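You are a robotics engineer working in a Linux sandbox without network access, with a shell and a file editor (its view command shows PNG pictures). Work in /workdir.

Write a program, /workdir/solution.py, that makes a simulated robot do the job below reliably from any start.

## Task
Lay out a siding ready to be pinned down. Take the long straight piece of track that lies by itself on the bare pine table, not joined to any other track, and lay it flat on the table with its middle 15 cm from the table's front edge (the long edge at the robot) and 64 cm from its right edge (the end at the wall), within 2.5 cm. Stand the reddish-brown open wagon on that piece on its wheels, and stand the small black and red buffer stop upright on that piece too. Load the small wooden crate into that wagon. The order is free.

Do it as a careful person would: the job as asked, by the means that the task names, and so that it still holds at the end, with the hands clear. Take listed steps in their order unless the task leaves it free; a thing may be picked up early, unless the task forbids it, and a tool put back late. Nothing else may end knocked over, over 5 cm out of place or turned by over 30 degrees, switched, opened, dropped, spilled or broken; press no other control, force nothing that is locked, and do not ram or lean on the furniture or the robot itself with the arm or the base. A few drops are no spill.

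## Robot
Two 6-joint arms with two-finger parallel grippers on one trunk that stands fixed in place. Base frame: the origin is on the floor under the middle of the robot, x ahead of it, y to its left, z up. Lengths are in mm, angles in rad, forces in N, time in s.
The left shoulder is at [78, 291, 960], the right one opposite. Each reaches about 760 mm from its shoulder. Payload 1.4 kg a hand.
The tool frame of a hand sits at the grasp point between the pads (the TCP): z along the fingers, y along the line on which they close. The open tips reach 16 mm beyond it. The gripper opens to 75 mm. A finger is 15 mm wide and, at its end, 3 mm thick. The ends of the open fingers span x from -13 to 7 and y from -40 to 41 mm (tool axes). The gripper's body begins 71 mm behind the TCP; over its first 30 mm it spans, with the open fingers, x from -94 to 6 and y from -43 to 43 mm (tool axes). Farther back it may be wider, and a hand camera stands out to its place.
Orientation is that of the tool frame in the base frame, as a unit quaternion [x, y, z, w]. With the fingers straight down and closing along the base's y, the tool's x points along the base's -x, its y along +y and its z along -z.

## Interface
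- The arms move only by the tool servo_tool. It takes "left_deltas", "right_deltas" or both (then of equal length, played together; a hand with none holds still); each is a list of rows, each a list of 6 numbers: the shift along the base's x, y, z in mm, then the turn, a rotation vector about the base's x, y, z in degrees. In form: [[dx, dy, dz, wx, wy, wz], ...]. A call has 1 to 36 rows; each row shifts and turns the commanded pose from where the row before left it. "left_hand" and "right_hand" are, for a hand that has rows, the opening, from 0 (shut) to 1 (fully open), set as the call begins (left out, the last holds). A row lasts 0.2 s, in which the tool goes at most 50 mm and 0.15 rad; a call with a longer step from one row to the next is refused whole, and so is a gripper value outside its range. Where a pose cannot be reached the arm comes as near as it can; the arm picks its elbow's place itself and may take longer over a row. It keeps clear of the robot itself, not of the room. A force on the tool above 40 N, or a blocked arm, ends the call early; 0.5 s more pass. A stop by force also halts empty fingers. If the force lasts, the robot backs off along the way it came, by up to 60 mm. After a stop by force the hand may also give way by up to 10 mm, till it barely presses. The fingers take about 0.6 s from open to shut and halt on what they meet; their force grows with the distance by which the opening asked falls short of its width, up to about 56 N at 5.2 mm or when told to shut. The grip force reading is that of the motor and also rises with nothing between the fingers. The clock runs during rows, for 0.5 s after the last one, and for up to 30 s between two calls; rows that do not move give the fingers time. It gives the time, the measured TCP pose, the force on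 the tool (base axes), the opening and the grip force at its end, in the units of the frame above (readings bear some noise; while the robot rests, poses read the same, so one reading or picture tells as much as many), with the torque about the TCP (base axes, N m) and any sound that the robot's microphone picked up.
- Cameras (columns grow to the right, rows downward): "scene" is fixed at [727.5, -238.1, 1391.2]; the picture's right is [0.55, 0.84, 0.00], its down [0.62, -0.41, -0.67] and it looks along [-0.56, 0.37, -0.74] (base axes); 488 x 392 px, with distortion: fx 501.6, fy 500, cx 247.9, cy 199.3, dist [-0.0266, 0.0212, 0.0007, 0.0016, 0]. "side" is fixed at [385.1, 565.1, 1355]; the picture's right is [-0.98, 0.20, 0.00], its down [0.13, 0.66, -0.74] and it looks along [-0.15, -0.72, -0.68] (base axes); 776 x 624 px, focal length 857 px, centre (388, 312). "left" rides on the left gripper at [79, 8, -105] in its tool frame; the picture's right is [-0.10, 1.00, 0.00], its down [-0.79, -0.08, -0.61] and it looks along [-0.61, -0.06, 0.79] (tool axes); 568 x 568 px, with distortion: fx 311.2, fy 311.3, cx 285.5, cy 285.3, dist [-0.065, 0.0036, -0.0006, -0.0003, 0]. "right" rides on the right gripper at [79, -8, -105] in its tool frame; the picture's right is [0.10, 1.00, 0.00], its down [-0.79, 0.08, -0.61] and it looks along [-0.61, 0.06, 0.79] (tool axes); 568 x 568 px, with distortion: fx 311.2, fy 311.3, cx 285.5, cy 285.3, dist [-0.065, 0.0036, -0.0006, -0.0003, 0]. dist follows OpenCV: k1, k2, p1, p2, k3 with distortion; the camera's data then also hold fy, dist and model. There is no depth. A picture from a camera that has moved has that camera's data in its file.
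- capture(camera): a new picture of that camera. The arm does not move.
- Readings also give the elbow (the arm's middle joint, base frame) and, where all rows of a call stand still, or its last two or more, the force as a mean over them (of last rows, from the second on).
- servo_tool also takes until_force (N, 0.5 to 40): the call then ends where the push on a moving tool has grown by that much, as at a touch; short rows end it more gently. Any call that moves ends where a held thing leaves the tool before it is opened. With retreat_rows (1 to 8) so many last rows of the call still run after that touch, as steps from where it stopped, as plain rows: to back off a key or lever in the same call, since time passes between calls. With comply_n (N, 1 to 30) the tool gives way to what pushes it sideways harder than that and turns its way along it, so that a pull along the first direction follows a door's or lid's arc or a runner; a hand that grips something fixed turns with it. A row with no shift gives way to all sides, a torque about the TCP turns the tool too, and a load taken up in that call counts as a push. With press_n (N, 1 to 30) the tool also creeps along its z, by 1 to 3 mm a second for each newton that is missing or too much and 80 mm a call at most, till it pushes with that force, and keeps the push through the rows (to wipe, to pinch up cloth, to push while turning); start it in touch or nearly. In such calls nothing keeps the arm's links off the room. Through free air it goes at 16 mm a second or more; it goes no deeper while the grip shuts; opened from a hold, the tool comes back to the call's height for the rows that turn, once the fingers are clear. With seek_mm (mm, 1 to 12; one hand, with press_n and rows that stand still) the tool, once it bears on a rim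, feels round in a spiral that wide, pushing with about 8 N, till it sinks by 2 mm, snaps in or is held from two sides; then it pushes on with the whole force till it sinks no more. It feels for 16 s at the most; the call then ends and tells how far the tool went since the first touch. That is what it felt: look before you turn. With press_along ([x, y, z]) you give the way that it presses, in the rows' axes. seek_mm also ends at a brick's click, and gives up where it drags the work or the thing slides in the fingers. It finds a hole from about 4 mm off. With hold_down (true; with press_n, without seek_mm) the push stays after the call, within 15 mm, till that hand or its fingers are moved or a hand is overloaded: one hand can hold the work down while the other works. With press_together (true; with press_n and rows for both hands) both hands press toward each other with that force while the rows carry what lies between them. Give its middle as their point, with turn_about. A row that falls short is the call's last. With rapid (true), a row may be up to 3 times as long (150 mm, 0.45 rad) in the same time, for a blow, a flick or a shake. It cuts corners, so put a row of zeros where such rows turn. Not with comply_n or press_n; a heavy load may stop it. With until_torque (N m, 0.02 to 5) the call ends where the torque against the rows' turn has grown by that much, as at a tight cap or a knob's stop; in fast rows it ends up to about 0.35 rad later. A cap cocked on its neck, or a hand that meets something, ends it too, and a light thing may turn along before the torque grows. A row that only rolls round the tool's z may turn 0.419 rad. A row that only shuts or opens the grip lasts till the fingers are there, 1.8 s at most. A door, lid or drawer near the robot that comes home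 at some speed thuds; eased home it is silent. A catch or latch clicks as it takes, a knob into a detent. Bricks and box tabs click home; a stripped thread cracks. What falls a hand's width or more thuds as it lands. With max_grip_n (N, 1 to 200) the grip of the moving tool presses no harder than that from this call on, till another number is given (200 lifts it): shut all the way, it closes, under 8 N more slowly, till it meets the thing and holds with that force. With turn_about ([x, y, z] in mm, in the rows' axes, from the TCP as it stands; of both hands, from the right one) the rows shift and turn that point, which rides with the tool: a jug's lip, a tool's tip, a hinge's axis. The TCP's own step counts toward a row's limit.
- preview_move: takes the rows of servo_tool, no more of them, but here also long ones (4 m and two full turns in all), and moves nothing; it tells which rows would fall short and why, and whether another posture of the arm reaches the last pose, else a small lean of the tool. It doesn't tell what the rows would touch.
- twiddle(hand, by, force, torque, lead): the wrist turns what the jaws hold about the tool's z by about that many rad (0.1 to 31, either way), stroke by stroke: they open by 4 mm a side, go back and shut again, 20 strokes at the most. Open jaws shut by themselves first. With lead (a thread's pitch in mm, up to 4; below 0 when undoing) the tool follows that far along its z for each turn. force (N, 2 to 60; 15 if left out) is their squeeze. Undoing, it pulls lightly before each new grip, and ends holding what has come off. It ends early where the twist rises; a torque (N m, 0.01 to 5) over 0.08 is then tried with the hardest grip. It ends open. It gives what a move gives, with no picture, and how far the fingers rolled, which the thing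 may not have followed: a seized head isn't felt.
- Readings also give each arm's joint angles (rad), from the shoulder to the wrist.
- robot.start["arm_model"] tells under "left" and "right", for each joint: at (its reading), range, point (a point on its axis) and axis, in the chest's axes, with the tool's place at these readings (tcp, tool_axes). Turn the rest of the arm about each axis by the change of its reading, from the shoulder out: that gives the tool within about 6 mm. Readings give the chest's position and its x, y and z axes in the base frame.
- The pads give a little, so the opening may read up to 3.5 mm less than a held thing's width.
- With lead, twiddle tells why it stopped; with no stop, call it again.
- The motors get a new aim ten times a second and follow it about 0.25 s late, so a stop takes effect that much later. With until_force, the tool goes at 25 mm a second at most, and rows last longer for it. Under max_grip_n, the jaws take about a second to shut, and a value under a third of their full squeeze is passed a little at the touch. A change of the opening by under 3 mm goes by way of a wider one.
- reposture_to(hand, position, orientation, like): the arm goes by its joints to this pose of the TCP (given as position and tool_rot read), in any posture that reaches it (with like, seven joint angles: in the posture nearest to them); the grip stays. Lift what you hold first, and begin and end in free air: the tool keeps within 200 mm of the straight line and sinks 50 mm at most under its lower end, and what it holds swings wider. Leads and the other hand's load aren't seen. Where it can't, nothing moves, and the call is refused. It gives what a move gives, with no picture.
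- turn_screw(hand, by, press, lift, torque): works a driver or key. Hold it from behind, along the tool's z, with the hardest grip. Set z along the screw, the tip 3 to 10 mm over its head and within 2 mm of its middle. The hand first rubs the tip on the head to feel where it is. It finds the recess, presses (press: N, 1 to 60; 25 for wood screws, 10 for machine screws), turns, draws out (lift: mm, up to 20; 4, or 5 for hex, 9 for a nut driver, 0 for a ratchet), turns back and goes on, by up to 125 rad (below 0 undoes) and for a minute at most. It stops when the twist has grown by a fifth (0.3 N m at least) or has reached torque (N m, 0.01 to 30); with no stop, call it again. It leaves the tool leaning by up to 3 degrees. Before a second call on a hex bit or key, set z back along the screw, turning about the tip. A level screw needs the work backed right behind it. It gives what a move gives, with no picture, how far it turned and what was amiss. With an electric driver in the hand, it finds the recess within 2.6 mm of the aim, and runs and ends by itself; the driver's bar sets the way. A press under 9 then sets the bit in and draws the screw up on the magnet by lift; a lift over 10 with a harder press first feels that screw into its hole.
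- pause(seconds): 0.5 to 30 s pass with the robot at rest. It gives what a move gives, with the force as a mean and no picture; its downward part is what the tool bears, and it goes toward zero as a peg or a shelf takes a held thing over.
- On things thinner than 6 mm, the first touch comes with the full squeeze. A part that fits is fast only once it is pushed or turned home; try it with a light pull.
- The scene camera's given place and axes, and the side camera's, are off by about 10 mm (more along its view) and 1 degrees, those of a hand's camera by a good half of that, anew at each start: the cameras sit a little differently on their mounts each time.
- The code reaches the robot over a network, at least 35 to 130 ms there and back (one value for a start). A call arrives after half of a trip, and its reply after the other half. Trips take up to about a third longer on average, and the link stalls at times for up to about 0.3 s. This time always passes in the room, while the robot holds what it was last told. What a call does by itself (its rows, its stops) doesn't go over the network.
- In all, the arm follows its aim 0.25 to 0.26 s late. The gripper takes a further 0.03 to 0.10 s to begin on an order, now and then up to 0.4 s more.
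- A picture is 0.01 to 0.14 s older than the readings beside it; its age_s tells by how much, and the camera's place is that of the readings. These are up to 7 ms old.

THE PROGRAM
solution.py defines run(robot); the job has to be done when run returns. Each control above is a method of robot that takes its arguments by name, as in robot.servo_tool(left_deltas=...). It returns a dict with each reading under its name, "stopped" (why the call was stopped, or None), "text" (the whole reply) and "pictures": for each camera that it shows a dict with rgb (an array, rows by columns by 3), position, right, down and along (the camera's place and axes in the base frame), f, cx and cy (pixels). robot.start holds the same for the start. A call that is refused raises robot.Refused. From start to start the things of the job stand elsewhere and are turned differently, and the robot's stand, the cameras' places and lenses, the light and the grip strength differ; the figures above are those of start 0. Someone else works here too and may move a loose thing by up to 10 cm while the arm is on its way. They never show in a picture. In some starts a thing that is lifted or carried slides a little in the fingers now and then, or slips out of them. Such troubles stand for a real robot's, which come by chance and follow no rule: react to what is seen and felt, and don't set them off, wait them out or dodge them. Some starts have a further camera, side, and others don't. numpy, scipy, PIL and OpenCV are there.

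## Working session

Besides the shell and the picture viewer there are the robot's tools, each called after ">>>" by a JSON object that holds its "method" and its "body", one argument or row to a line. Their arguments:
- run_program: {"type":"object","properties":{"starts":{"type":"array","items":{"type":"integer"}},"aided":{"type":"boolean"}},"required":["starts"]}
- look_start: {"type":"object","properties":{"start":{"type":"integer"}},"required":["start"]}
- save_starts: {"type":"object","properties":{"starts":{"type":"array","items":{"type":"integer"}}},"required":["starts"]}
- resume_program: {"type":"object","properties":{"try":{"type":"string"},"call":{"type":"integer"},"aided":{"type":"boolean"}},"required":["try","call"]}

Start 0 reads:
clock: 0.0
left_position: [290.3, 166.6, 992.8]
left_tool_rot: [0.001, 1.0, 0.001, 0.004]
left_wrist_force: [-0.2, -0.1, -0.3]
left_moment: [-0.02, -0.01, -0.02]
left_finger_gap: 74.9
left_gripper_force: 0.0
left_joint angles: [0.456, 0.12, 0.0, 1.646, 1.368, 1.576, 0.454]
left_elbow: [106.1, 276.8, 1222.0]
right_position: [271.2, -37.8, 973.1]
right_tool_rot: [0.003, 1.0, 0.002, 0.003]
right_wrist_force: [0.6, 0.1, 0.0]
right_moment: [-0.05, 0.0, 0.0]
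right_finger_gap: 74.9
right_gripper_force: 0.2
right_joint angles: [0.798, 0.354, 0.0, 1.435, 1.346, 1.573, 0.805]
right_elbow: [138.1, -220.2, 1207.9]
chest position: [0.0, 0.1, 960.3]
chest axes: [[1.0, 0.0004, 0.0], [-0.0004, 1.0, 0.0], [0.0, 0.0, 1.0]]
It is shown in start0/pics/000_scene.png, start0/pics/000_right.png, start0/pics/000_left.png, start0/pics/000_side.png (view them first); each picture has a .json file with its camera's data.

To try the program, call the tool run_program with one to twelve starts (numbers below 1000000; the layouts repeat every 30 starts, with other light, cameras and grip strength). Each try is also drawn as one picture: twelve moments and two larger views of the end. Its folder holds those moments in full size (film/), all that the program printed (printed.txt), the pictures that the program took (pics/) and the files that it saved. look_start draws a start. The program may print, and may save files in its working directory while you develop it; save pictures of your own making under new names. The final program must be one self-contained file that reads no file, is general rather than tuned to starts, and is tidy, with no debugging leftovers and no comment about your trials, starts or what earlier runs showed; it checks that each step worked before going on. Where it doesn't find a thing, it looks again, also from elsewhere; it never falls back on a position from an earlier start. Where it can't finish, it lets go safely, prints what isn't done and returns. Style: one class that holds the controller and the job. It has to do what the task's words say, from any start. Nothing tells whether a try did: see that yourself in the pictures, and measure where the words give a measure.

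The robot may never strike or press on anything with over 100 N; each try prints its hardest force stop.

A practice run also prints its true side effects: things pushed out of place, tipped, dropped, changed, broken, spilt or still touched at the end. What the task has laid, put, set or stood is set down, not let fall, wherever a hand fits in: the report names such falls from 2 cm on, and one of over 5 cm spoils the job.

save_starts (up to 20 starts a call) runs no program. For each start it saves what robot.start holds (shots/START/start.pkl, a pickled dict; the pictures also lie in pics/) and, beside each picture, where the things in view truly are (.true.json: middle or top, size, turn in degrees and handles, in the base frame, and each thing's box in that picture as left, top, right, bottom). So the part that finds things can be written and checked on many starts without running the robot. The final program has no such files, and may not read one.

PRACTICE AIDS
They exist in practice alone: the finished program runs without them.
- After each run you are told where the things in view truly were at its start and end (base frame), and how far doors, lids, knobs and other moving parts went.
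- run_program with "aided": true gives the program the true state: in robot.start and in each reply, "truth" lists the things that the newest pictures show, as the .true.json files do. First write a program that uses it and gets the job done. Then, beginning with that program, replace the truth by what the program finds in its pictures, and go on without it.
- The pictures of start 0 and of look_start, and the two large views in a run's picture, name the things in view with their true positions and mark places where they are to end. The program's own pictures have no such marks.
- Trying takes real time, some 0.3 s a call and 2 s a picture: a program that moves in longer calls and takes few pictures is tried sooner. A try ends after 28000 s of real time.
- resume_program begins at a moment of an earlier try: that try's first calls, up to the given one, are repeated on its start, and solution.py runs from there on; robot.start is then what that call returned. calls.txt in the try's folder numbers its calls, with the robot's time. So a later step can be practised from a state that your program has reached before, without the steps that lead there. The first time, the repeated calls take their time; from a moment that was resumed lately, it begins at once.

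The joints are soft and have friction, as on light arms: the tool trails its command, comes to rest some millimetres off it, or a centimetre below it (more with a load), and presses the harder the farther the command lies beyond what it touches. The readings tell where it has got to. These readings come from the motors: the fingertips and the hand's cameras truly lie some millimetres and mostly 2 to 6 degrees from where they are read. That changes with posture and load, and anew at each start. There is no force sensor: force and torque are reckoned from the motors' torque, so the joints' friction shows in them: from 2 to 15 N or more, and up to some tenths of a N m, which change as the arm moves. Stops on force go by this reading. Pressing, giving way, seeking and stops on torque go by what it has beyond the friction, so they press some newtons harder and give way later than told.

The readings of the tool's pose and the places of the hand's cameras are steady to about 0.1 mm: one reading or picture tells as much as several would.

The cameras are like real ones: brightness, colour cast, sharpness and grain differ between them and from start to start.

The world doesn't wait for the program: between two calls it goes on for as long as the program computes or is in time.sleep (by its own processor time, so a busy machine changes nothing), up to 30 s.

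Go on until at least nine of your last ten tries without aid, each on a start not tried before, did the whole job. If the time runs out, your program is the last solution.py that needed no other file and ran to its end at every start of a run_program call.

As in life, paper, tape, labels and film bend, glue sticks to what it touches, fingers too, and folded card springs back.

```bash
cd /workdir; ls -laR . | head -50; cat start0/pics/*.json; nproc; free -g; python3 -c "import cv2, scipy, numpy; print(cv2.__version__, scipy.__version__, numpy.__version__)"; pip list 2>/dev/null
```

```text
.:
total 16
drwxr-xr-x  4 agent agent 4096 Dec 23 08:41 .
drwxr-xr-x 22 root  root  4096 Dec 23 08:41 ..
drwxr-xr-x  2 agent agent 4096 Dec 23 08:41 pics
drwxr-xr-x  3 agent agent 4096 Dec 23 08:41 start0

./pics:
total 8
drwxr-xr-x 2 agent agent 4096 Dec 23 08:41 .
drwxr-xr-x 4 agent agent 4096 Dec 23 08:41 ..

./start0:
total 12
drwxr-xr-x 3 agent agent 4096 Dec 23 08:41 .
drwxr-xr-x 4 agent agent 4096 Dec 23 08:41 ..
drwxr-xr-x 2 agent agent 4096 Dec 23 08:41 pics

./start0/pics:
total 1572
drwxr-xr-x 2 agent agent   4096 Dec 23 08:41 .
drwxr-xr-x 3 agent agent   4096 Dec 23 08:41 ..
-rw-r--r-- 1 agent agent    274 Jan  1  1970 000_left.json
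-rw-r--r-- 1 agent agent 406396 Jan  1  1970 000_left.png
-rw-r--r-- 1 agent agent    271 Jan  1  1970 000_right.json
-rw-r--r-- 1 agent agent 341059 Jan  1  1970 000_right.png
-rw-r--r-- 1 agent agent    271 Jan  1  1970 000_scene.json
-rw-r--r-- 1 agent agent 245294 Jan  1  1970 000_scene.png
-rw-r--r-- 1 agent agent    195 Jan  1  1970 000_side.json
-rw-r--r-- 1 agent agent 582979 Jan  1  1970 000_side.png
{"position": [210.3, 174.1, 1096.6], "right": [0.0998, 0.995, 0.0018], "down": [0.7821, -0.0795, 0.618], "along": [0.6151, -0.0603, -0.7861], "f": 311.2, "cx": 285.5, "cy": 285.3, "fy": 311.3, "dist": [-0.065, 0.0036, -0.0006, -0.0003, 0], "model": "radial", "age_s": 0.042}{"position": [191.0, -44.6, 1077.3], "right": [-0.0897, 0.996, 0.0046], "down": [0.784, 0.0677, 0.617], "along": [0.6142, 0.0589, -0.787], "f": 311.2, "cx": 285.5, "cy": 285.3, "fy": 311.3, "dist": [-0.065, 0.0036, -0.0006, -0.0003, 0], "model": "radial", "age_s": 0.048}{"position": [727.5, -238.1, 1391.2], "right": [0.5459, 0.8379, 0.0], "down": [0.6217, -0.405, -0.6704], "along": [-0.5617, 0.366, -0.742], "f": 501.6, "cx": 247.9, "cy": 199.3, "fy": 500.0, "dist": [-0.0266, 0.0212, 0.0007, 0.0016, 0], "model": "radial", "age_s": 0.049}{"position": [385.1, 565.1, 1355.0], "right": [-0.9804, 0.197, 0.0], "down": [0.1331, 0.6625, -0.7371], "along": [-0.1452, -0.7227, -0.6758], "f": 857.2, "cx": 388.0, "cy": 312.0, "age_s": 0.038}2
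               total        used        free      shared  buff/cache   available
Mem:               3           0           3           0           0           3
Swap:              0           0           0
4.12.0 1.16.1 2.3.5
```

View /workdir/start0/pics/000_scene.png

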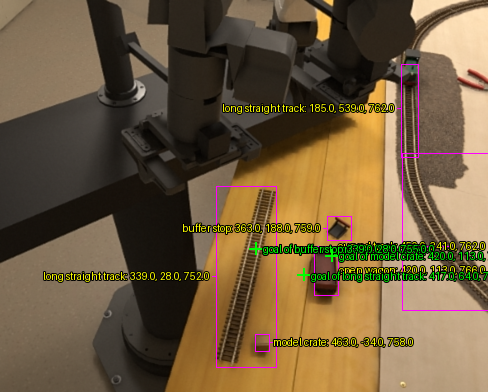

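View /workdir/start0/pics/000_right.png

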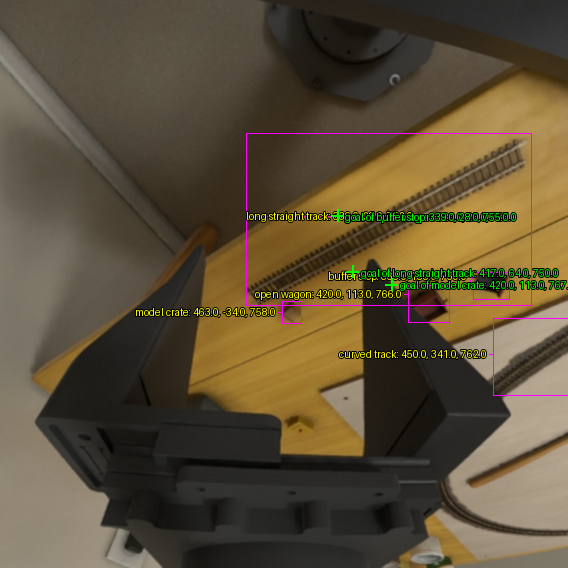

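View /workdir/start0/pics/000_left.png

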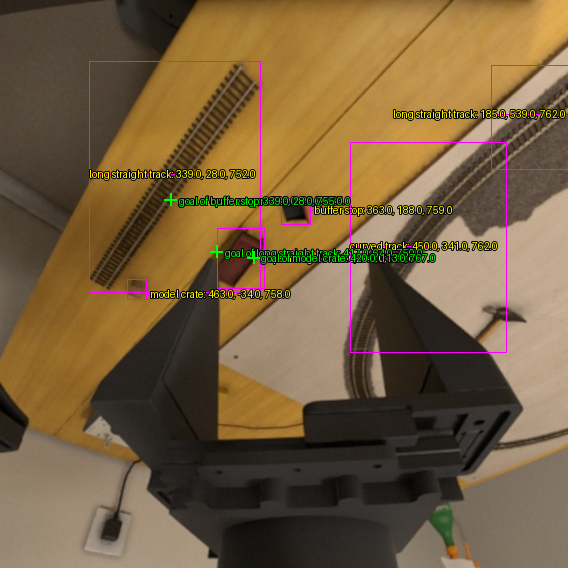

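View /workdir/start0/pics/000_side.png

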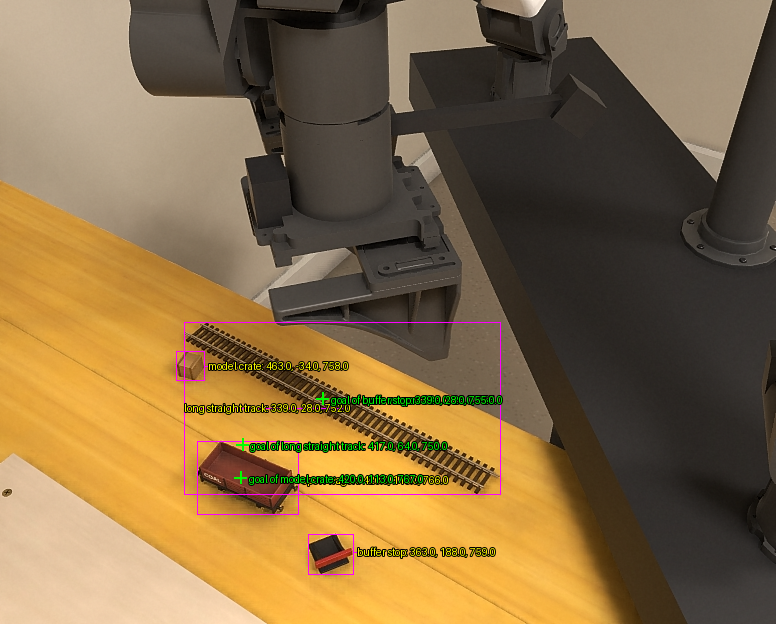

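>>> {"method": "save_starts", "body": {
  "starts": [0,1,2,3,4,5,6,7,8,9,10,11,12,13,14,15,16,17,18,19]
}}

```text
shots/0: start.pkl, pics/000_scene.true.json, pics/000_right.true.json, pics/000_left.true.json, pics/000_side.true.json
shots/1: start.pkl, pics/000_scene.true.json, pics/000_right.true.json, pics/000_left.true.json, pics/000_side.true.json
shots/2: start.pkl, pics/000_scene.true.json, pics/000_right.true.json, pics/000_left.true.json, pics/000_side.true.json
shots/3: start.pkl, pics/000_scene.true.json, pics/000_right.true.json, pics/000_left.true.json, pics/000_side.true.json
shots/4: start.pkl, pics/000_scene.true.json, pics/000_right.true.json, pics/000_left.true.json, pics/000_side.true.json
shots/5: start.pkl, pics/000_scene.true.json, pics/000_right.true.json, pics/000_left.true.json, pics/000_side.true.json
shots/6: start.pkl, pics/000_scene.true.json, pics/000_right.true.json, pics/000_left.true.json, pics/000_side.true.json
shots/7: start.pkl, pics/000_scene.true.json, pics/000_right.true.json, pics/000_left.true.json, pics/000_side.true.json
shots/8: start.pkl, pics/000_scene.true.json, pics/000_right.true.json, pics/000_left.true.json, pics/000_side.true.json
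shots/9: start.pkl, pics/000_scene.true.json, pics/000_right.true.json, pics/000_left.true.json, pics/000_side.true.json
shots/10: start.pkl, pics/000_scene.true.json, pics/000_right.true.json, pics/000_left.true.json, pics/000_side.true.json
shots/11: start.pkl, pics/000_scene.true.json, pics/000_right.true.json, pics/000_left.true.json, pics/000_side.true.json
shots/12: start.pkl, pics/000_scene.true.json, pics/000_right.true.json, pics/000_left.true.json, pics/000_side.true.json
shots/13: start.pkl, pics/000_scene.true.json, pics/000_right.true.json, pics/000_left.true.json, pics/000_side.true.json
shots/14: start.pkl, pics/000_scene.true.json, pics/000_right.true.json, pics/000_left.true.json, pics/000_side.true.json
shots/15: start.pkl, pics/000_scene.true.json, pics/000_right.true.json, pics/000_left.true.json, pics/000_side.true.json
shots/16: start.pkl, pics/000_scene.true.json, pics/000_right.true.json, pics/000_left.true.json, pics/000_side.true.json
shots/17: start.pkl, pics/000_scene.true.json, pics/000_right.true.json, pics/000_left.true.json, pics/000_side.true.json
shots/18: start.pkl, pics/000_scene.true.json, pics/000_right.true.json, pics/000_left.true.json, pics/000_side.true.json
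shots/19: start.pkl, pics/000_scene.true.json, pics/000_right.true.json, pics/000_left.true.json, pics/000_side.true.json
```

```bash
cd /workdir; ls -R shots/0 shots/1; for f in shots/0/pics/*.true.json; do echo $f; cat $f; echo; done; python3 -c "
import pickle
d=pickle.load(open('shots/0/start.pkl','rb'))
for k,v in d.items():
    if k=='pictures':
        for c,p in v.items():
            print(c,{kk:(vv if kk!='rgb' else vv.shape) for kk,vv in p.items()})
    else: print(k,repr(v))
"
```

```text
shots/0:
pics
start.pkl

shots/0/pics:
000_left.json
000_left.png
000_left.true.json
000_right.json
000_right.png
000_right.true.json
000_scene.json
000_scene.png
000_scene.true.json
000_side.json
000_side.png
000_side.true.json

shots/1:
pics
start.pkl

shots/1/pics:
000_left.json
000_left.png
000_left.true.json
000_right.json
000_right.png
000_right.true.json
000_scene.json
000_scene.png
000_scene.true.json
000_side.json
000_side.png
000_side.true.json
shots/0/pics/000_left.true.json
{"time_s": 0.0, "things": [{"name": "long straight track", "centre": [339.0, 28.0, 752.0], "size": [345.0, 30.0, 5.0], "yaw": -45.0, "tilt": 0, "foot_top_z": [750.0, 755.0], "box": [89, 61, 260, 292]}, {"name": "open wagon", "centre": [420.0, 113.0, 766.0], "size": [82.0, 33.0, 24.0], "yaw": 142.0, "tilt": 0, "foot_top_z": [754.0, 778.0], "box": [217, 228, 264, 288]}, {"name": "buffer stop", "centre": [363.0, 188.0, 759.0], "size": [28.0, 30.0, 17.0], "yaw": -77.0, "tilt": 0, "foot_top_z": [750.0, 767.0], "box": [281, 198, 310, 224]}, {"name": "model crate", "centre": [463.0, -34.0, 758.0], "size": [18.0, 18.0, 16.0], "yaw": 149.0, "tilt": 0, "foot_top_z": [750.0, 766.0], "box": [127, 279, 146, 299]}, {"name": "brown wagon bed", "top": [420.0, 113.0, 767.0], "size": [64.0, 26.0], "yaw": 142.0},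 {"name": "curved track", "centre": [450.0, 341.0, 762.0], "size": [350.0, 63.0, 5.0], "yaw": -22.0, "tilt": 0, "foot_top_z": [760.0, 765.0], "box": [350, 142, 506, 352]}, {"name": "long straight track", "centre": [185.0, 539.0, 762.0], "size": [345.0, 30.0, 5.0], "yaw": -45.0, "tilt": 0, "foot_top_z": [760.0, 765.0], "box": [491, 65, 587, 169]}]}
shots/0/pics/000_right.true.json
{"time_s": 0.0, "things": [{"name": "long straight track", "centre": [339.0, 28.0, 752.0], "size": [345.0, 30.0, 5.0], "yaw": -45.0, "tilt": 0, "foot_top_z": [750.0, 755.0], "box": [246, 133, 531, 305]}, {"name": "open wagon", "centre": [420.0, 113.0, 766.0], "size": [82.0, 33.0, 24.0], "yaw": 142.0, "tilt": 0, "foot_top_z": [754.0, 778.0], "box": [408, 285, 449, 322]}, {"name": "buffer stop", "centre": [363.0, 188.0, 759.0], "size": [28.0, 30.0, 17.0], "yaw": -77.0, "tilt": 0, "foot_top_z": [750.0, 767.0], "box": [473, 272, 509, 299]}, {"name": "model crate", "centre": [463.0, -34.0, 758.0], "size": [18.0, 18.0, 16.0], "yaw": 149.0, "tilt": 0, "foot_top_z": [750.0, 766.0], "box": [282, 301, 301, 323]}, {"name": "brown wagon bed", "top": [420.0, 113.0, 767.0], "size": [64.0, 26.0], "yaw": 142.0}, {"name": "curved track", "centre": [450.0, 341.0, 762.0], "size": [350.0, 63.0, 5.0], "yaw": -22.0, "tilt": 0, "foot_top_z": [760.0, 765.0], "box": [493, 318, 590, 395]}, {"name": "long straight track", "centre": [185.0, 539.0, 762.0], "size": [345.0, 30.0, 5.0], "yaw": -45.0, "tilt": 0, "foot_top_z": [760.0, 765.0]}]}
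shots/0/pics/000_scene.true.json
{"time_s": 0.0, "things": [{"name": "long straight track", "centre": [339.0, 28.0, 752.0], "size": [345.0, 30.0, 5.0], "yaw": -45.0, "tilt": 0, "foot_top_z": [750.0, 755.0], "box": [216, 186, 276, 367]}, {"name": "open wagon", "centre": [420.0, 113.0, 766.0], "size": [82.0, 33.0, 24.0], "yaw": 142.0, "tilt": 0, "foot_top_z": [754.0, 778.0], "box": [314, 246, 338, 295]}, {"name": "buffer stop", "centre": [363.0, 188.0, 759.0], "size": [28.0, 30.0, 17.0], "yaw": -77.0, "tilt": 0, "foot_top_z": [750.0, 767.0], "box": [327, 216, 351, 240]}, {"name": "model crate", "centre": [463.0, -34.0, 758.0], "size": [18.0, 18.0, 16.0], "yaw": 149.0, "tilt": 0, "foot_top_z": [750.0, 766.0], "box": [255, 334, 269, 351]}, {"name": "brown wagon bed", "top": [420.0, 113.0, 767.0], "size": [64.0, 26.0], "yaw": 142.0}, {"name": "curved track", "centre": [450.0, 341.0, 762.0], "size": [350.0, 63.0, 5.0], "yaw": -22.0, "tilt": 0, "foot_top_z": [760.0, 765.0], "box": [402, 153, 499, 310]}, {"name": "long straight track", "centre": [185.0, 539.0, 762.0], "size": [345.0, 30.0, 5.0], "yaw": -45.0, "tilt": 0, "foot_top_z": [760.0, 765.0], "box": [401, 64, 418, 157]}]}
shots/0/pics/000_side.true.json
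{"time_s": 0.0, "things": [{"name": "long straight track", "centre": [339.0, 28.0, 752.0], "size": [345.0, 30.0, 5.0], "yaw": -45.0, "tilt": 0, "foot_top_z": [750.0, 755.0], "box": [184, 322, 500, 494]}, {"name": "open wagon", "centre": [420.0, 113.0, 766.0], "size": [82.0, 33.0, 24.0], "yaw": 142.0, "tilt": 0, "foot_top_z": [754.0, 778.0], "box": [197, 441, 298, 514]}, {"name": "buffer stop", "centre": [363.0, 188.0, 759.0], "size": [28.0, 30.0, 17.0], "yaw": -77.0, "tilt": 0, "foot_top_z": [750.0, 767.0], "box": [308, 534, 353, 574]}, {"name": "model crate", "centre": [463.0, -34.0, 758.0], "size": [18.0, 18.0, 16.0], "yaw": 149.0, "tilt": 0, "foot_top_z": [750.0, 766.0], "box": [176, 351, 204, 380]}, {"name": "brown wagon bed", "top": [420.0, 113.0, 767.0], "size": [64.0, 26.0], "yaw": 142.0}, {"name": "curved track", "centre": [450.0, 341.0, 762.0], "size": [350.0, 63.0, 5.0], "yaw": -22.0, "tilt": 0, "foot_top_z": [760.0, 765.0]}, {"name": "long straight track", "centre": [185.0, 539.0, 762.0], "size": [345.0, 30.0, 5.0], "yaw": -45.0, "tilt": 0, "foot_top_z": [760.0, 765.0]}]}
stopped None
text 'clock: 0.0\nleft_position: [290.3, 166.6, 992.8]\nleft_tool_rot: [0.001, 1.0, 0.001, 0.004]\nleft_wrist_force: [-0.2, -0.1, -0.3]\nleft_moment: [-0.02, -0.01, -0.02]\nleft_finger_gap: 74.9\nleft_gripper_force: 0.0\nleft_joint angles: [0.456, 0.12, 0.0, 1.646, 1.368, 1.576, 0.454]\nleft_elbow: [106.1, 276.8, 1222.0]\nright_position: [271.2, -37.8, 973.1]\nright_tool_rot: [0.003, 1.0, 0.002, 0.003]\nright_wrist_force: [0.6, 0.1, 0.0]\nright_moment: [-0.05, 0.0, 0.0]\nright_finger_gap: 74.9\nright_gripper_force: 0.2\nright_joint angles: [0.798, 0.354, 0.0, 1.435, 1.346, 1.573, 0.805]\nright_elbow: [138.1, -220.2, 1207.9]\nchest position: [0.0, 0.1, 960.3]\nchest axes: [[1.0, 0.0004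, 0.0], [-0.0004, 1.0, 0.0], [0.0, 0.0, 1.0]]'
clock 0.0
left_position [290.3, 166.6, 992.8]
left_tool_rot [0.001, 1.0, 0.001, 0.004]
left_wrist_force [-0.2, -0.1, -0.3]
left_moment [-0.02, -0.01, -0.02]
left_finger_gap 74.9
left_gripper_force 0.0
left_joint angles [0.456, 0.12, 0.0, 1.646, 1.368, 1.576, 0.454]
left_elbow [106.1, 276.8, 1222.0]
right_position [271.2, -37.8, 973.1]
right_tool_rot [0.003, 1.0, 0.002, 0.003]
right_wrist_force [0.6, 0.1, 0.0]
right_moment [-0.05, 0.0, 0.0]
right_finger_gap 74.9
right_gripper_force 0.2
right_joint angles [0.798, 0.354, 0.0, 1.435, 1.346, 1.573, 0.805]
right_elbow [138.1, -220.2, 1207.9]
chest position [0.0, 0.1, 960.3]
chest axes [[1.0, 0.0004, 0.0], [-0.0004, 1.0, 0.0], [0.0, 0.0, 1.0]]
scene {'position': array([ 727.5, -238.1, 1391.2]), 'right': array([0.5459, 0.8379, 0.    ]), 'down': array([ 0.6217, -0.405 , -0.6704]), 'along': array([-0.5617,  0.366 , -0.742 ]), 'f': 501.6, 'cx': 247.9, 'cy': 199.3, 'fy': 500.0, 'dist': array([-0.0266,  0.0212,  0.0007,  0.0016,  0.    ]), 'model': 'radial', 'age_s': 0.049, 'rgb': (392, 488, 3)}
right {'position': array([ 191. ,  -44.6, 1077.3]), 'right': array([-0.0897,  0.996 ,  0.0046]), 'down': array([0.784 , 0.0677, 0.617 ]), 'along': array([ 0.6142,  0.0589, -0.787 ]), 'f': 311.2, 'cx': 285.5, 'cy': 285.3, 'fy': 311.3, 'dist': array([-0.065 ,  0.0036, -0.0006, -0.0003,  0.    ]), 'model': 'radial', 'age_s': 0.048, 'rgb': (568, 568, 3)}
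left {'position': array([ 210.3,  174.1, 1096.6]), 'right': array([0.0998, 0.995 , 0.0018]), 'down': array([ 0.7821, -0.0795,  0.618 ]), 'along': array([ 0.6151, -0.0603, -0.7861]), 'f': 311.2, 'cx': 285.5, 'cy': 285.3, 'fy': 311.3, 'dist': array([-0.065 ,  0.0036, -0.0006, -0.0003,  0.    ]), 'model': 'radial', 'age_s': 0.042, 'rgb': (568, 568, 3)}
side {'position': array([ 385.1,  565.1, 1355. ]), 'right': array([-0.9804,  0.197 ,  0.    ]), 'down': array([ 0.1331,  0.6625, -0.7371]), 'along': array([-0.1452, -0.7227, -0.6758]), 'f': 857.2, 'cx': 388.0, 'cy': 312.0, 'age_s': 0.038, 'rgb': (624, 776, 3)}
arm_model {'left': {'at': [0.45588, 0.1199, 0.0, 1.64602, 1.36869, 1.57533, 0.45448], 'range': [[-2.58309, 3.01942], [-1.53589, 2.05949], [0.0, 0.0], [0.03491, 3.05433], [-1.53589, 1.53589], [0.03491, 3.10669], [-2.05949, 2.05949]], 'point': [[60.0, 300.0, -40.9], [77.9, 291.2, 0.0], [77.9, 291.2, 0.0], [106.3, 277.3, 262.1], [332.6, 166.3, 273.4], [368.5, 148.7, 199.7], [333.3, 166.2, 164.1]], 'axis': [[0.0, 0.0, -1.0], [0.4402, 0.8979, 0.0], [0.0, 0.0, 0.0], [0.4402, 0.8979, 0.0], [0.4402, 0.8979, 0.0], [0.8979, -0.4402, 0.0069], [-0.0082, -0.0011, 1.0]], 'slides': [False, False, False, False, False, False, False], 'tcp': [290.4, 166.4, 32.8], 'tool_axes': [[-1.0, 0.0014, -0.0082], [0.0013, 1.0, 0.0011], [0.0082, 0.0011, -1.0]]}, 'right': {'at': [0.79831, 0.35343, 0.0, 1.43431, 1.34565, 1.57184, 0.80529], 'range': [[-2.58309, 3.01942], [-1.53589, 2.05949], [0.0, 0.0], [0.03491, 3.05433], [-1.53589, 1.53589], [0.03491, 3.10669], [-2.05949, 2.05949]], 'point': [[60.0, -300.0, -40.9], [73.9, -285.7, 0.0], [73.9, -285.7, 0.0], [137.7, -220.2, 247.7], [313.7, -39.6, 253.5], [341.7, -10.9, 179.9], [314.4, -39.0, 144.2]], 'axis': [[0.0, 0.0, 1.0], [-0.7161, 0.698, 0.0], [0.0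, 0.0, 0.0], [-0.7161, 0.698, 0.0], [-0.7161, 0.698, 0.0], [-0.6979, -0.7161, -0.0081], [0.0064, 0.0051, -1.0]], 'slides': [False, False, False, False, False, False, False], 'tcp': [271.2, -38.1, 13.0], 'tool_axes': [[-1.0, 0.0071, -0.0063], [0.0071, 1.0, 0.0052], [0.0064, 0.0051, -1.0]]}}
```

>>> {"method": "save_starts", "body": {
  "starts": [20,21,22,23,24,25,26,27,28,29]
}}

```text
shots/20: start.pkl, pics/000_scene.true.json, pics/000_right.true.json, pics/000_left.true.json, pics/000_side.true.json
shots/21: start.pkl, pics/000_scene.true.json, pics/000_right.true.json, pics/000_left.true.json, pics/000_side.true.json
shots/22: start.pkl, pics/000_scene.true.json, pics/000_right.true.json, pics/000_left.true.json, pics/000_side.true.json
shots/23: start.pkl, pics/000_scene.true.json, pics/000_right.true.json, pics/000_left.true.json, pics/000_side.true.json
shots/24: start.pkl, pics/000_scene.true.json, pics/000_right.true.json, pics/000_left.true.json, pics/000_side.true.json
shots/25: start.pkl, pics/000_scene.true.json, pics/000_right.true.json, pics/000_left.true.json, pics/000_side.true.json
shots/26: start.pkl, pics/000_scene.true.json, pics/000_right.true.json, pics/000_left.true.json, pics/000_side.true.json
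shots/27: start.pkl, pics/000_scene.true.json, pics/000_right.true.json, pics/000_left.true.json, pics/000_side.true.json
shots/28: start.pkl, pics/000_scene.true.json, pics/000_right.true.json, pics/000_left.true.json, pics/000_side.true.json
shots/29: start.pkl, pics/000_scene.true.json, pics/000_right.true.json, pics/000_left.true.json, pics/000_side.true.json
```

```bash
cd /workdir; cat > summ.py <<'E'
import pickle, json, glob, numpy as np
for s in range(30):
    try: d=pickle.load(open(f'shots/{s}/start.pkl','rb'))
    except: continue
    th={}
    for f in glob.glob(f'shots/{s}/pics/*.true.json'):
        for t in json.load(open(f))['things']:
            th[(t['name'],tuple(t.get('centre',t.get('top'))))]=t
    print('---',s,list(d['pictures']),'L',d['left_position'],'R',d['right_position'],'chest',d['chest position'], 'scene',d['pictures']['scene']['position'], d['pictures']['scene']['rgb'].shape, d['pictures']['left']['rgb'].shape)
    for k,t in th.items():
        print('    ',k,t['size'],t['yaw'],t.get('tilt'),t.get('foot_top_z'))
E
python3 summ.py
```

```text
--- 0 ['scene', 'right', 'left', 'side'] L [290.3, 166.6, 992.8] R [271.2, -37.8, 973.1] chest [0.0, 0.1, 960.3] scene [ 727.5 -238.1 1391.2] (392, 488, 3) (568, 568, 3)
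     ('long straight track', (339.0, 28.0, 752.0)) [345.0, 30.0, 5.0] -45.0 0 [750.0, 755.0]
     ('open wagon', (420.0, 113.0, 766.0)) [82.0, 33.0, 24.0] 142.0 0 [754.0, 778.0]
     ('buffer stop', (363.0, 188.0, 759.0)) [28.0, 30.0, 17.0] -77.0 0 [750.0, 767.0]
     ('model crate', (463.0, -34.0, 758.0)) [18.0, 18.0, 16.0] 149.0 0 [750.0, 766.0]
     ('brown wagon bed', (420.0, 113.0, 767.0)) [64.0, 26.0] 142.0 None None
     ('curved track', (450.0, 341.0, 762.0)) [350.0, 63.0, 5.0] -22.0 0 [760.0, 765.0]
     ('long straight track', (185.0, 539.0, 762.0)) [345.0, 30.0, 5.0] -45.0 0 [760.0, 765.0]
--- 1 ['scene', 'right', 'left', 'side'] L [292.4, 162.1, 1023.8] R [308.8, -125.2, 995.2] chest [0.1, -0.0, 960.0] scene [ 898.6  271.9 1308. ] (392, 488, 3) (568, 568, 3)
     ('long straight track', (410.0, -42.0, 752.0)) [345.0, 30.0, 5.0] -45.0 0 [750.0, 755.0]
     ('table front strip', (124.0, 336.0, 750.0)) [1200.0, 250.0] -45.0 None None
     ('open wagon', (503.0, -17.0, 766.0)) [82.0, 33.0, 24.0] 81.0 0 [754.0, 778.0]
     ('buffer stop', (391.0, 115.0, 759.0)) [28.0, 30.0, 17.0] 153.0 0 [750.0, 767.0]
     ('model crate', (593.0, -50.0, 758.0)) [18.0, 18.0, 16.0] -41.0 0 [750.0, 766.0]
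     ('brown wagon bed', (503.0, -17.0, 767.0)) [64.0, 26.0] 81.0 None None
     ('curved track', (521.0, 270.0, 762.0)) [350.0, 63.0, 5.0] -22.0 0 [760.0, 765.0]
     ('long straight track', (256.0, 468.0, 762.0)) [345.0, 30.0, 5.0] -45.0 0 [760.0, 765.0]
--- 2 ['scene', 'right', 'left', 'side'] L [369.3, 135.8, 934.8] R [307.8, -128.9, 967.6] chest [-0.1, -0.0, 960.1] scene [ 798.6 -201.8 1486.8] (392, 488, 3) (568, 568, 3)
     ('long straight track', (410.0, -42.0, 752.0)) [345.0, 30.0, 5.0] -45.0 0 [750.0, 755.0]
     ('open wagon', (598.0, -7.0, 766.0)) [82.0, 33.0, 24.0] 10.0 0 [754.0, 778.0]
     ('buffer stop', (501.0, 100.0, 759.0)) [28.0, 30.0, 17.0] 85.0 0 [750.0, 767.0]
     ('model crate', (548.0, -84.0, 758.0)) [18.0, 18.0, 16.0] -85.0 0 [750.0, 766.0]
     ('brown wagon bed', (598.0, -7.0, 767.0)) [64.0, 26.0] 10.0 None None
     ('curved track', (521.0, 270.0, 762.0)) [350.0, 63.0, 5.0] -22.0 0 [760.0, 765.0]
     ('long straight track', (256.0, 468.0, 762.0)) [345.0, 30.0, 5.0] -45.0 0 [760.0, 765.0]
     ('pin hammer', (748.0, 402.0, 768.0)) [298.0, 80.0, 16.0] -21.0 0 [760.0, 776.0]
--- 3 ['scene', 'right', 'left', 'side'] L [322.6, 90.7, 934.9] R [341.1, -197.1, 934.4] chest [0.1, 0.0, 960.0] scene [ 775.  -389.5 1351.9] (392, 488, 3) (568, 568, 3)
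     ('long straight track', (375.0, -78.0, 752.0)) [345.0, 30.0, 5.0] -45.0 0 [750.0, 755.0]
     ('open wagon', (432.0, -5.0, 766.0)) [82.0, 33.0, 24.0] -31.0 0 [754.0, 778.0]
     ('buffer stop', (331.0, 45.0, 759.0)) [28.0, 30.0, 17.0] 108.0 0 [750.0, 767.0]
     ('model crate', (532.0, -74.0, 758.0)) [18.0, 18.0, 16.0] -135.0 0 [750.0, 766.0]
     ('brown wagon bed', (432.0, -5.0, 767.0)) [64.0, 26.0] -31.0 None None
     ('curved track', (486.0, 235.0, 762.0)) [350.0, 63.0, 5.0] -22.0 0 [760.0, 765.0]
     ('long straight track', (221.0, 433.0, 762.0)) [345.0, 30.0, 5.0] -45.0 0 [760.0, 765.0]
--- 4 ['scene', 'right', 'left', 'side'] L [346.4, 191.8, 956.2] R [309.1, -125.4, 963.0] chest [-0.0, 0.1, 959.9] scene [ 888.4   95.8 1309.2] (392, 488, 3) (568, 568, 3)
     ('long straight track', (339.0, -42.0, 752.0)) [345.0, 30.0, 5.0] -45.0 0 [750.0, 755.0]
     ('open wagon', (339.0, 47.0, 766.0)) [82.0, 33.0, 24.0] -59.0 0 [754.0, 778.0]
     ('buffer stop', (264.0, 105.0, 759.0)) [28.0, 30.0, 17.0] -11.0 0 [750.0, 767.0]
     ('model crate', (431.0, 19.0, 758.0)) [18.0, 18.0, 16.0] -89.0 0 [750.0, 766.0]
     ('brown wagon bed', (339.0, 47.0, 767.0)) [64.0, 26.0] -59.0 None None
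     ('curved track', (451.0, 270.0, 762.0)) [350.0, 63.0, 5.0] -22.0 0 [760.0, 765.0]
     ('long straight track', (185.0, 468.0, 762.0)) [345.0, 30.0, 5.0] -45.0 0 [760.0, 765.0]
     ('pin hammer', (677.0, 402.0, 768.0)) [298.0, 80.0, 16.0] -21.0 0 [760.0, 776.0]
--- 5 ['scene', 'right', 'left', 'side'] L [308.8, 128.7, 972.8] R [304.5, -135.3, 1009.3] chest [0.2, -0.1, 960.0] scene [ 777.5  196.1 1434.3] (392, 488, 3) (568, 568, 3)
     ('long straight track', (339.0, -42.0, 752.0)) [345.0, 30.0, 5.0] -45.0 0 [750.0, 755.0]
     ('open wagon', (410.0, 51.0, 766.0)) [82.0, 33.0, 24.0] -77.0 0 [754.0, 778.0]
     ('buffer stop', (235.0, 192.0, 759.0)) [28.0, 30.0, 17.0] -163.0 0 [750.0, 767.0]
     ('model crate', (495.0, -76.0, 758.0)) [18.0, 18.0, 16.0] -135.0 0 [750.0, 766.0]
     ('brown wagon bed', (410.0, 51.0, 767.0)) [64.0, 26.0] -77.0 None None
     ('curved track', (450.0, 270.0, 762.0)) [350.0, 63.0, 5.0] -22.0 0 [760.0, 765.0]
     ('long straight track', (185.0, 468.0, 762.0)) [345.0, 30.0, 5.0] -45.0 0 [760.0, 765.0]
--- 6 ['scene', 'right', 'left', 'side'] L [285.1, 173.5, 1019.6] R [322.7, -80.1, 934.8] chest [-0.3, 0.1, 959.9] scene [ 762.1  168.3 1429.3] (392, 488, 3) (568, 568, 3)
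     ('long straight track', (339.0, 28.0, 752.0)) [345.0, 30.0, 5.0] -45.0 0 [750.0, 755.0]
     ('open wagon', (393.0, 119.0, 766.0)) [82.0, 33.0, 24.0] -18.0 0 [754.0, 778.0]
     ('buffer stop', (266.0, 194.0, 759.0)) [28.0, 30.0, 17.0] -67.0 0 [750.0, 767.0]
     ('model crate', (442.0, -6.0, 758.0)) [18.0, 18.0, 16.0] 51.0 0 [750.0, 766.0]
     ('brown wagon bed', (393.0, 119.0, 767.0)) [64.0, 26.0] -18.0 None None
     ('curved track', (451.0, 341.0, 762.0)) [350.0, 63.0, 5.0] -22.0 0 [760.0, 765.0]
     ('track tester', (718.0, 32.0, 758.0)) [30.0, 40.0, 16.0] -31.0 0 [750.0, 766.0]Traceback (most recent call last):
  File "/workdir/summ.py", line 11, in <module>
    print('    ',k,t['size'],t['yaw'],t.get('tilt'),t.get('foot_top_z'))
                   ~^^^^^^^^
KeyError: 'size'
```

```bash
cd /workdir; cat > summ.py <<'E'
import pickle, json, glob, numpy as np
seen=set()
for s in range(30):
    d=pickle.load(open(f'shots/{s}/start.pkl','rb'))
    th={}
    for f in glob.glob(f'shots/{s}/pics/*.true.json'):
        for t in json.load(open(f))['things']:
            th[(t['name'],tuple(t.get('centre',t.get('top',[]))))]=t
    o=f"{s} {''.join(c[1] for c in d['pictures'])} L{np.int_(d['left_position'])} R{np.int_(d['right_position'])} sc{np.int_(d['pictures']['scene']['position'])}"
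    for k,t in th.items():
        if t['name'] in('long straight track','open wagon','buffer stop','model crate') and not (t['name'][0]=='l' and k[1][2]>755):
            o+=f" {t['name'][:1]}({k[1][0]:.0f},{k[1][1]:.0f},{k[1][2]:.0f};{t['yaw']:.0f})"
        elif t['name'] not in seen:
            seen.add(t['name']); print('   NEW',t)
    print(o)
E
python3 summ.py
python3 - <<'E'
from PIL import Image
for cam,sz in (('scene',(390,314)),):
    W=Image.new('RGB',(sz[0]*5,sz[1]*6))
    for s in range(30):
        W.paste(Image.open(f'/workdir/shots/{s}/pics/000_{cam}.png').resize(sz),((s%5)*sz[0],(s//5)*sz[1]))
    W.save(f'/workdir/m_{cam}.png')
E
```

```text
   NEW {'name': 'brown wagon bed', 'top': [420.0, 113.0, 767.0], 'size': [64.0, 26.0], 'yaw': 142.0}
   NEW {'name': 'curved track', 'centre': [450.0, 341.0, 762.0], 'size': [350.0, 63.0, 5.0], 'yaw': -22.0, 'tilt': 0, 'foot_top_z': [760.0, 765.0], 'box': [350, 142, 506, 352]}
   NEW {'name': 'long straight track', 'centre': [185.0, 539.0, 762.0], 'size': [345.0, 30.0, 5.0], 'yaw': -45.0, 'tilt': 0, 'foot_top_z': [760.0, 765.0], 'box': [491, 65, 587, 169]}
0 ciei L[290 166 992] R[271 -37 973] sc[ 727 -238 1391] l(339,28,752;-45) o(420,113,766;142) b(363,188,759;-77) m(463,-34,758;149)
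   NEW {'name': 'table front strip', 'top': [124.0, 336.0, 750.0], 'size': [1200.0, 250.0], 'yaw': -45.0}
1 ciei L[ 292  162 1023] R[ 308 -125  995] sc[ 898  271 1308] l(410,-42,752;-45) o(503,-17,766;81) b(391,115,759;153) m(593,-50,758;-41)
   NEW {'name': 'pin hammer', 'centre': [748.0, 402.0, 768.0], 'size': [298.0, 80.0, 16.0], 'yaw': -21.0, 'tilt': 0, 'foot_top_z': [760.0, 776.0], 'box': [501, 335, 571, 387]}
2 ciei L[369 135 934] R[ 307 -128  967] sc[ 798 -201 1486] l(410,-42,752;-45) o(598,-7,766;10) b(501,100,759;85) m(548,-84,758;-85)
3 ciei L[322  90 934] R[ 341 -197  934] sc[ 775 -389 1351] l(375,-78,752;-45) o(432,-5,766;-31) b(331,45,759;108) m(532,-74,758;-135)
4 ciei L[346 191 956] R[ 309 -125  963] sc[ 888   95 1309] l(339,-42,752;-45) o(339,47,766;-59) b(264,105,759;-11) m(431,19,758;-89)
5 ciei L[308 128 972] R[ 304 -135 1009] sc[ 777  196 1434] l(339,-42,752;-45) o(410,51,766;-77) b(235,192,759;-163) m(495,-76,758;-135)
   NEW {'name': 'track tester', 'centre': [718.0, 32.0, 758.0], 'size': [30.0, 40.0, 16.0], 'yaw': -31.0, 'tilt': 0, 'foot_top_z': [750.0, 766.0], 'box': [209, 374, 235, 393]}
   NEW {'name': 'speed knob', 'centre': [747.0, -147.0, 804.0], 'handles': [[747.0, -147.0, 810.0]], 'moves': 'turns', 'axis': [0.0, 0.0, -1.0], 'pivot': [747.0, -147.0, 798.0], 'now': 0.0, 'shut_open': [0.0, 270.0]}
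6 ciei L[ 285  173 1019] R[322 -80 934] sc[ 762  168 1429] l(339,28,752;-45) o(393,119,766;-18) b(266,194,759;-67) m(442,-6,758;51)
   NEW {'name': 'rear wheels', 'centre': [533.0, -13.0, 756.0], 'moves': 'turns', 'axis': [0.27, -0.96, 0.0], 'pivot': [533.0, -13.0, 756.0], 'now': 0.0, 'shut_open': [0.0, 360.0]}
7 ciei L[306 135 970] R[ 351 -179  934] sc[1187  392 1419] l(375,-78,752;-45) o(515,-18,766;-164) b(354,77,759;-14) m(504,-122,758;146)
   NEW {'name': 'model locomotive', 'centre': [146.0, 507.0, 791.0], 'size': [100.0, 33.0, 43.0], 'yaw': -45.0, 'tilt': 0, 'foot_top_z': [769.0, 812.0]}
8 ciei L[358 166 935] R[ 304 -136  973] sc[1009 -112 1733] l(375,-78,752;-45) o(507,-12,766;-136) b(390,57,759;39) m(455,-66,758;161)
9 ciei L[ 260   78 1007] R[ 366 -143  934] sc[ 874 -114 1393] l(375,-78,752;-45) o(523,-45,766;147) b(310,134,759;65) m(566,-21,758;-135)
10 ciei L[300 146 967] R[318 -97 962] sc[ 726   13 1501] l(339,-42,752;-45) o(465,1,766;154) b(269,122,759;93) m(525,-44,758;-44)
11 ciei L[306 131 976] R[ 317 -100  960] sc[ 678  186 1473] l(339,-42,752;-45) o(431,36,766;-81) b(372,122,759;8) m(442,-74,758;57)
12 ciei L[ 272  192 1026] R[262 -69 991] sc[ 865   17 1370] l(339,28,752;-45) o(501,2,766;111) b(346,165,759;-106) m(530,84,758;-151)
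13 ciei L[362 159 935] R[ 300 -143 1018] sc[ -39  273 1489] l(339,-42,752;-45) o(349,43,766;80) b(294,95,759;-123) m(484,-8,758;-62)
14 ciei L[301 139 964] R[ 300 -143 1018] sc[ 726   97 1479] l(339,-42,752;-45) o(433,-18,766;136) b(332,166,759;53) m(489,19,758;68)
15 ciei L[303 137 989] R[ 269 -451 1004] sc[ 654 -541 1463] l(375,-78,752;-45) o(418,50,766;70) b(287,211,759;37) m(588,-35,758;-24)
16 ciei L[297 151 976] R[ 305 -136 1015] sc[ 835  254 1362] l(339,-42,752;-45) o(447,-13,766;111) b(267,187,759;-41) m(534,35,758;68)
17 ciei L[ 292  159 1022] R[ 270 -449  967] sc[ 901 -164 1402] l(339,-42,752;-45) o(403,74,766;-89) b(296,81,759;-157) m(527,12,758;-51)
18 ciei L[ 259   86 1013] R[ 300 -148  982] sc[ 887  149 1270] l(339,-42,752;-45) o(417,-1,766;-49) b(257,124,759;-1) m(464,-92,758;-46)
19 ciei L[294 159 990] R[ 299 -148  976] sc[ 894 -145 1355] l(375,-78,752;-45) o(354,53,766;126) b(264,136,759;86) m(559,-35,758;-38)
   NEW {'name': 'power track', 'centre': [778.0, 259.0, 764.0], 'size': [350.0, 84.0, 9.0], 'yaw': 22.0, 'tilt': 0, 'foot_top_z': [760.0, 769.0], 'box': [285, 347, 334, 416]}
   NEW {'name': 'train controller', 'centre': [764.0, -226.0, 773.0], 'size': [136.0, 106.0, 47.0], 'yaw': -45.0, 'tilt': 0, 'foot_top_z': [750.0, 797.0], 'box': [-1, 394, 90, 468]}
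20 ciei L[380 221 934] R[ 370 -135  934] sc[ 118  656 1338] l(339,-42,752;-45) o(390,86,766;69) b(217,131,759;104) m(472,-58,758;-26)
21 ciei L[335 207 959] R[324 -73 935] sc[ 716  381 1458] l(375,-7,752;-45) o(425,59,766;-14) b(356,199,759;146) m(593,39,758;117)
22 ciei L[ 285  170 1007] R[324 -75 935] sc[ 810  143 1401] l(339,28,752;-45) o(445,100,766;-75) b(342,100,759;92) m(522,66,758;-20)
23 ciei L[257  95 999] R[ 266 -455 1004] sc[ 638 -403 1568] l(375,-78,752;-45) o(402,88,766;29) b(351,190,759;-60) m(534,-100,758;85)
24 ciei L[257  83 990] R[ 334 -207  934] sc[ 723 -177 1482] l(375,-78,752;-45) o(458,-74,766;-142) b(405,13,759;2) m(446,-21,758;150)
25 ciei L[370 138 934] R[ 300 -143  972] sc[ 865   49 1351] l(339,-42,752;-45) o(464,-38,766;-150) b(270,168,759;110) m(396,-8,758;-121)
26 ciei L[313 111 982] R[ 347 -185  961] sc[ 888 -171 1299] l(339,-42,752;-45) o(470,-18,766;-147) b(441,29,759;-41) m(397,-13,758;-139)
27 ciei L[342 198 934] R[323 -78 935] sc[ 819    8 1360] l(304,-7,752;-45) o(416,66,766;-179) b(327,54,759;-135) m(389,-25,758;65)
28 ciei L[358 165 935] R[ 297 -150  987] sc[ 888  -99 1356] l(375,-78,752;-45) o(374,30,766;-7) b(433,95,759;-50) m(468,-37,758;-116)
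29 ciei L[ 285  174 1015] R[320 -95 965] sc[ 777  285 1425] l(375,-7,752;-45) o(387,57,766;-69) b(335,239,759;-129) m(479,-26,758;-153)
```

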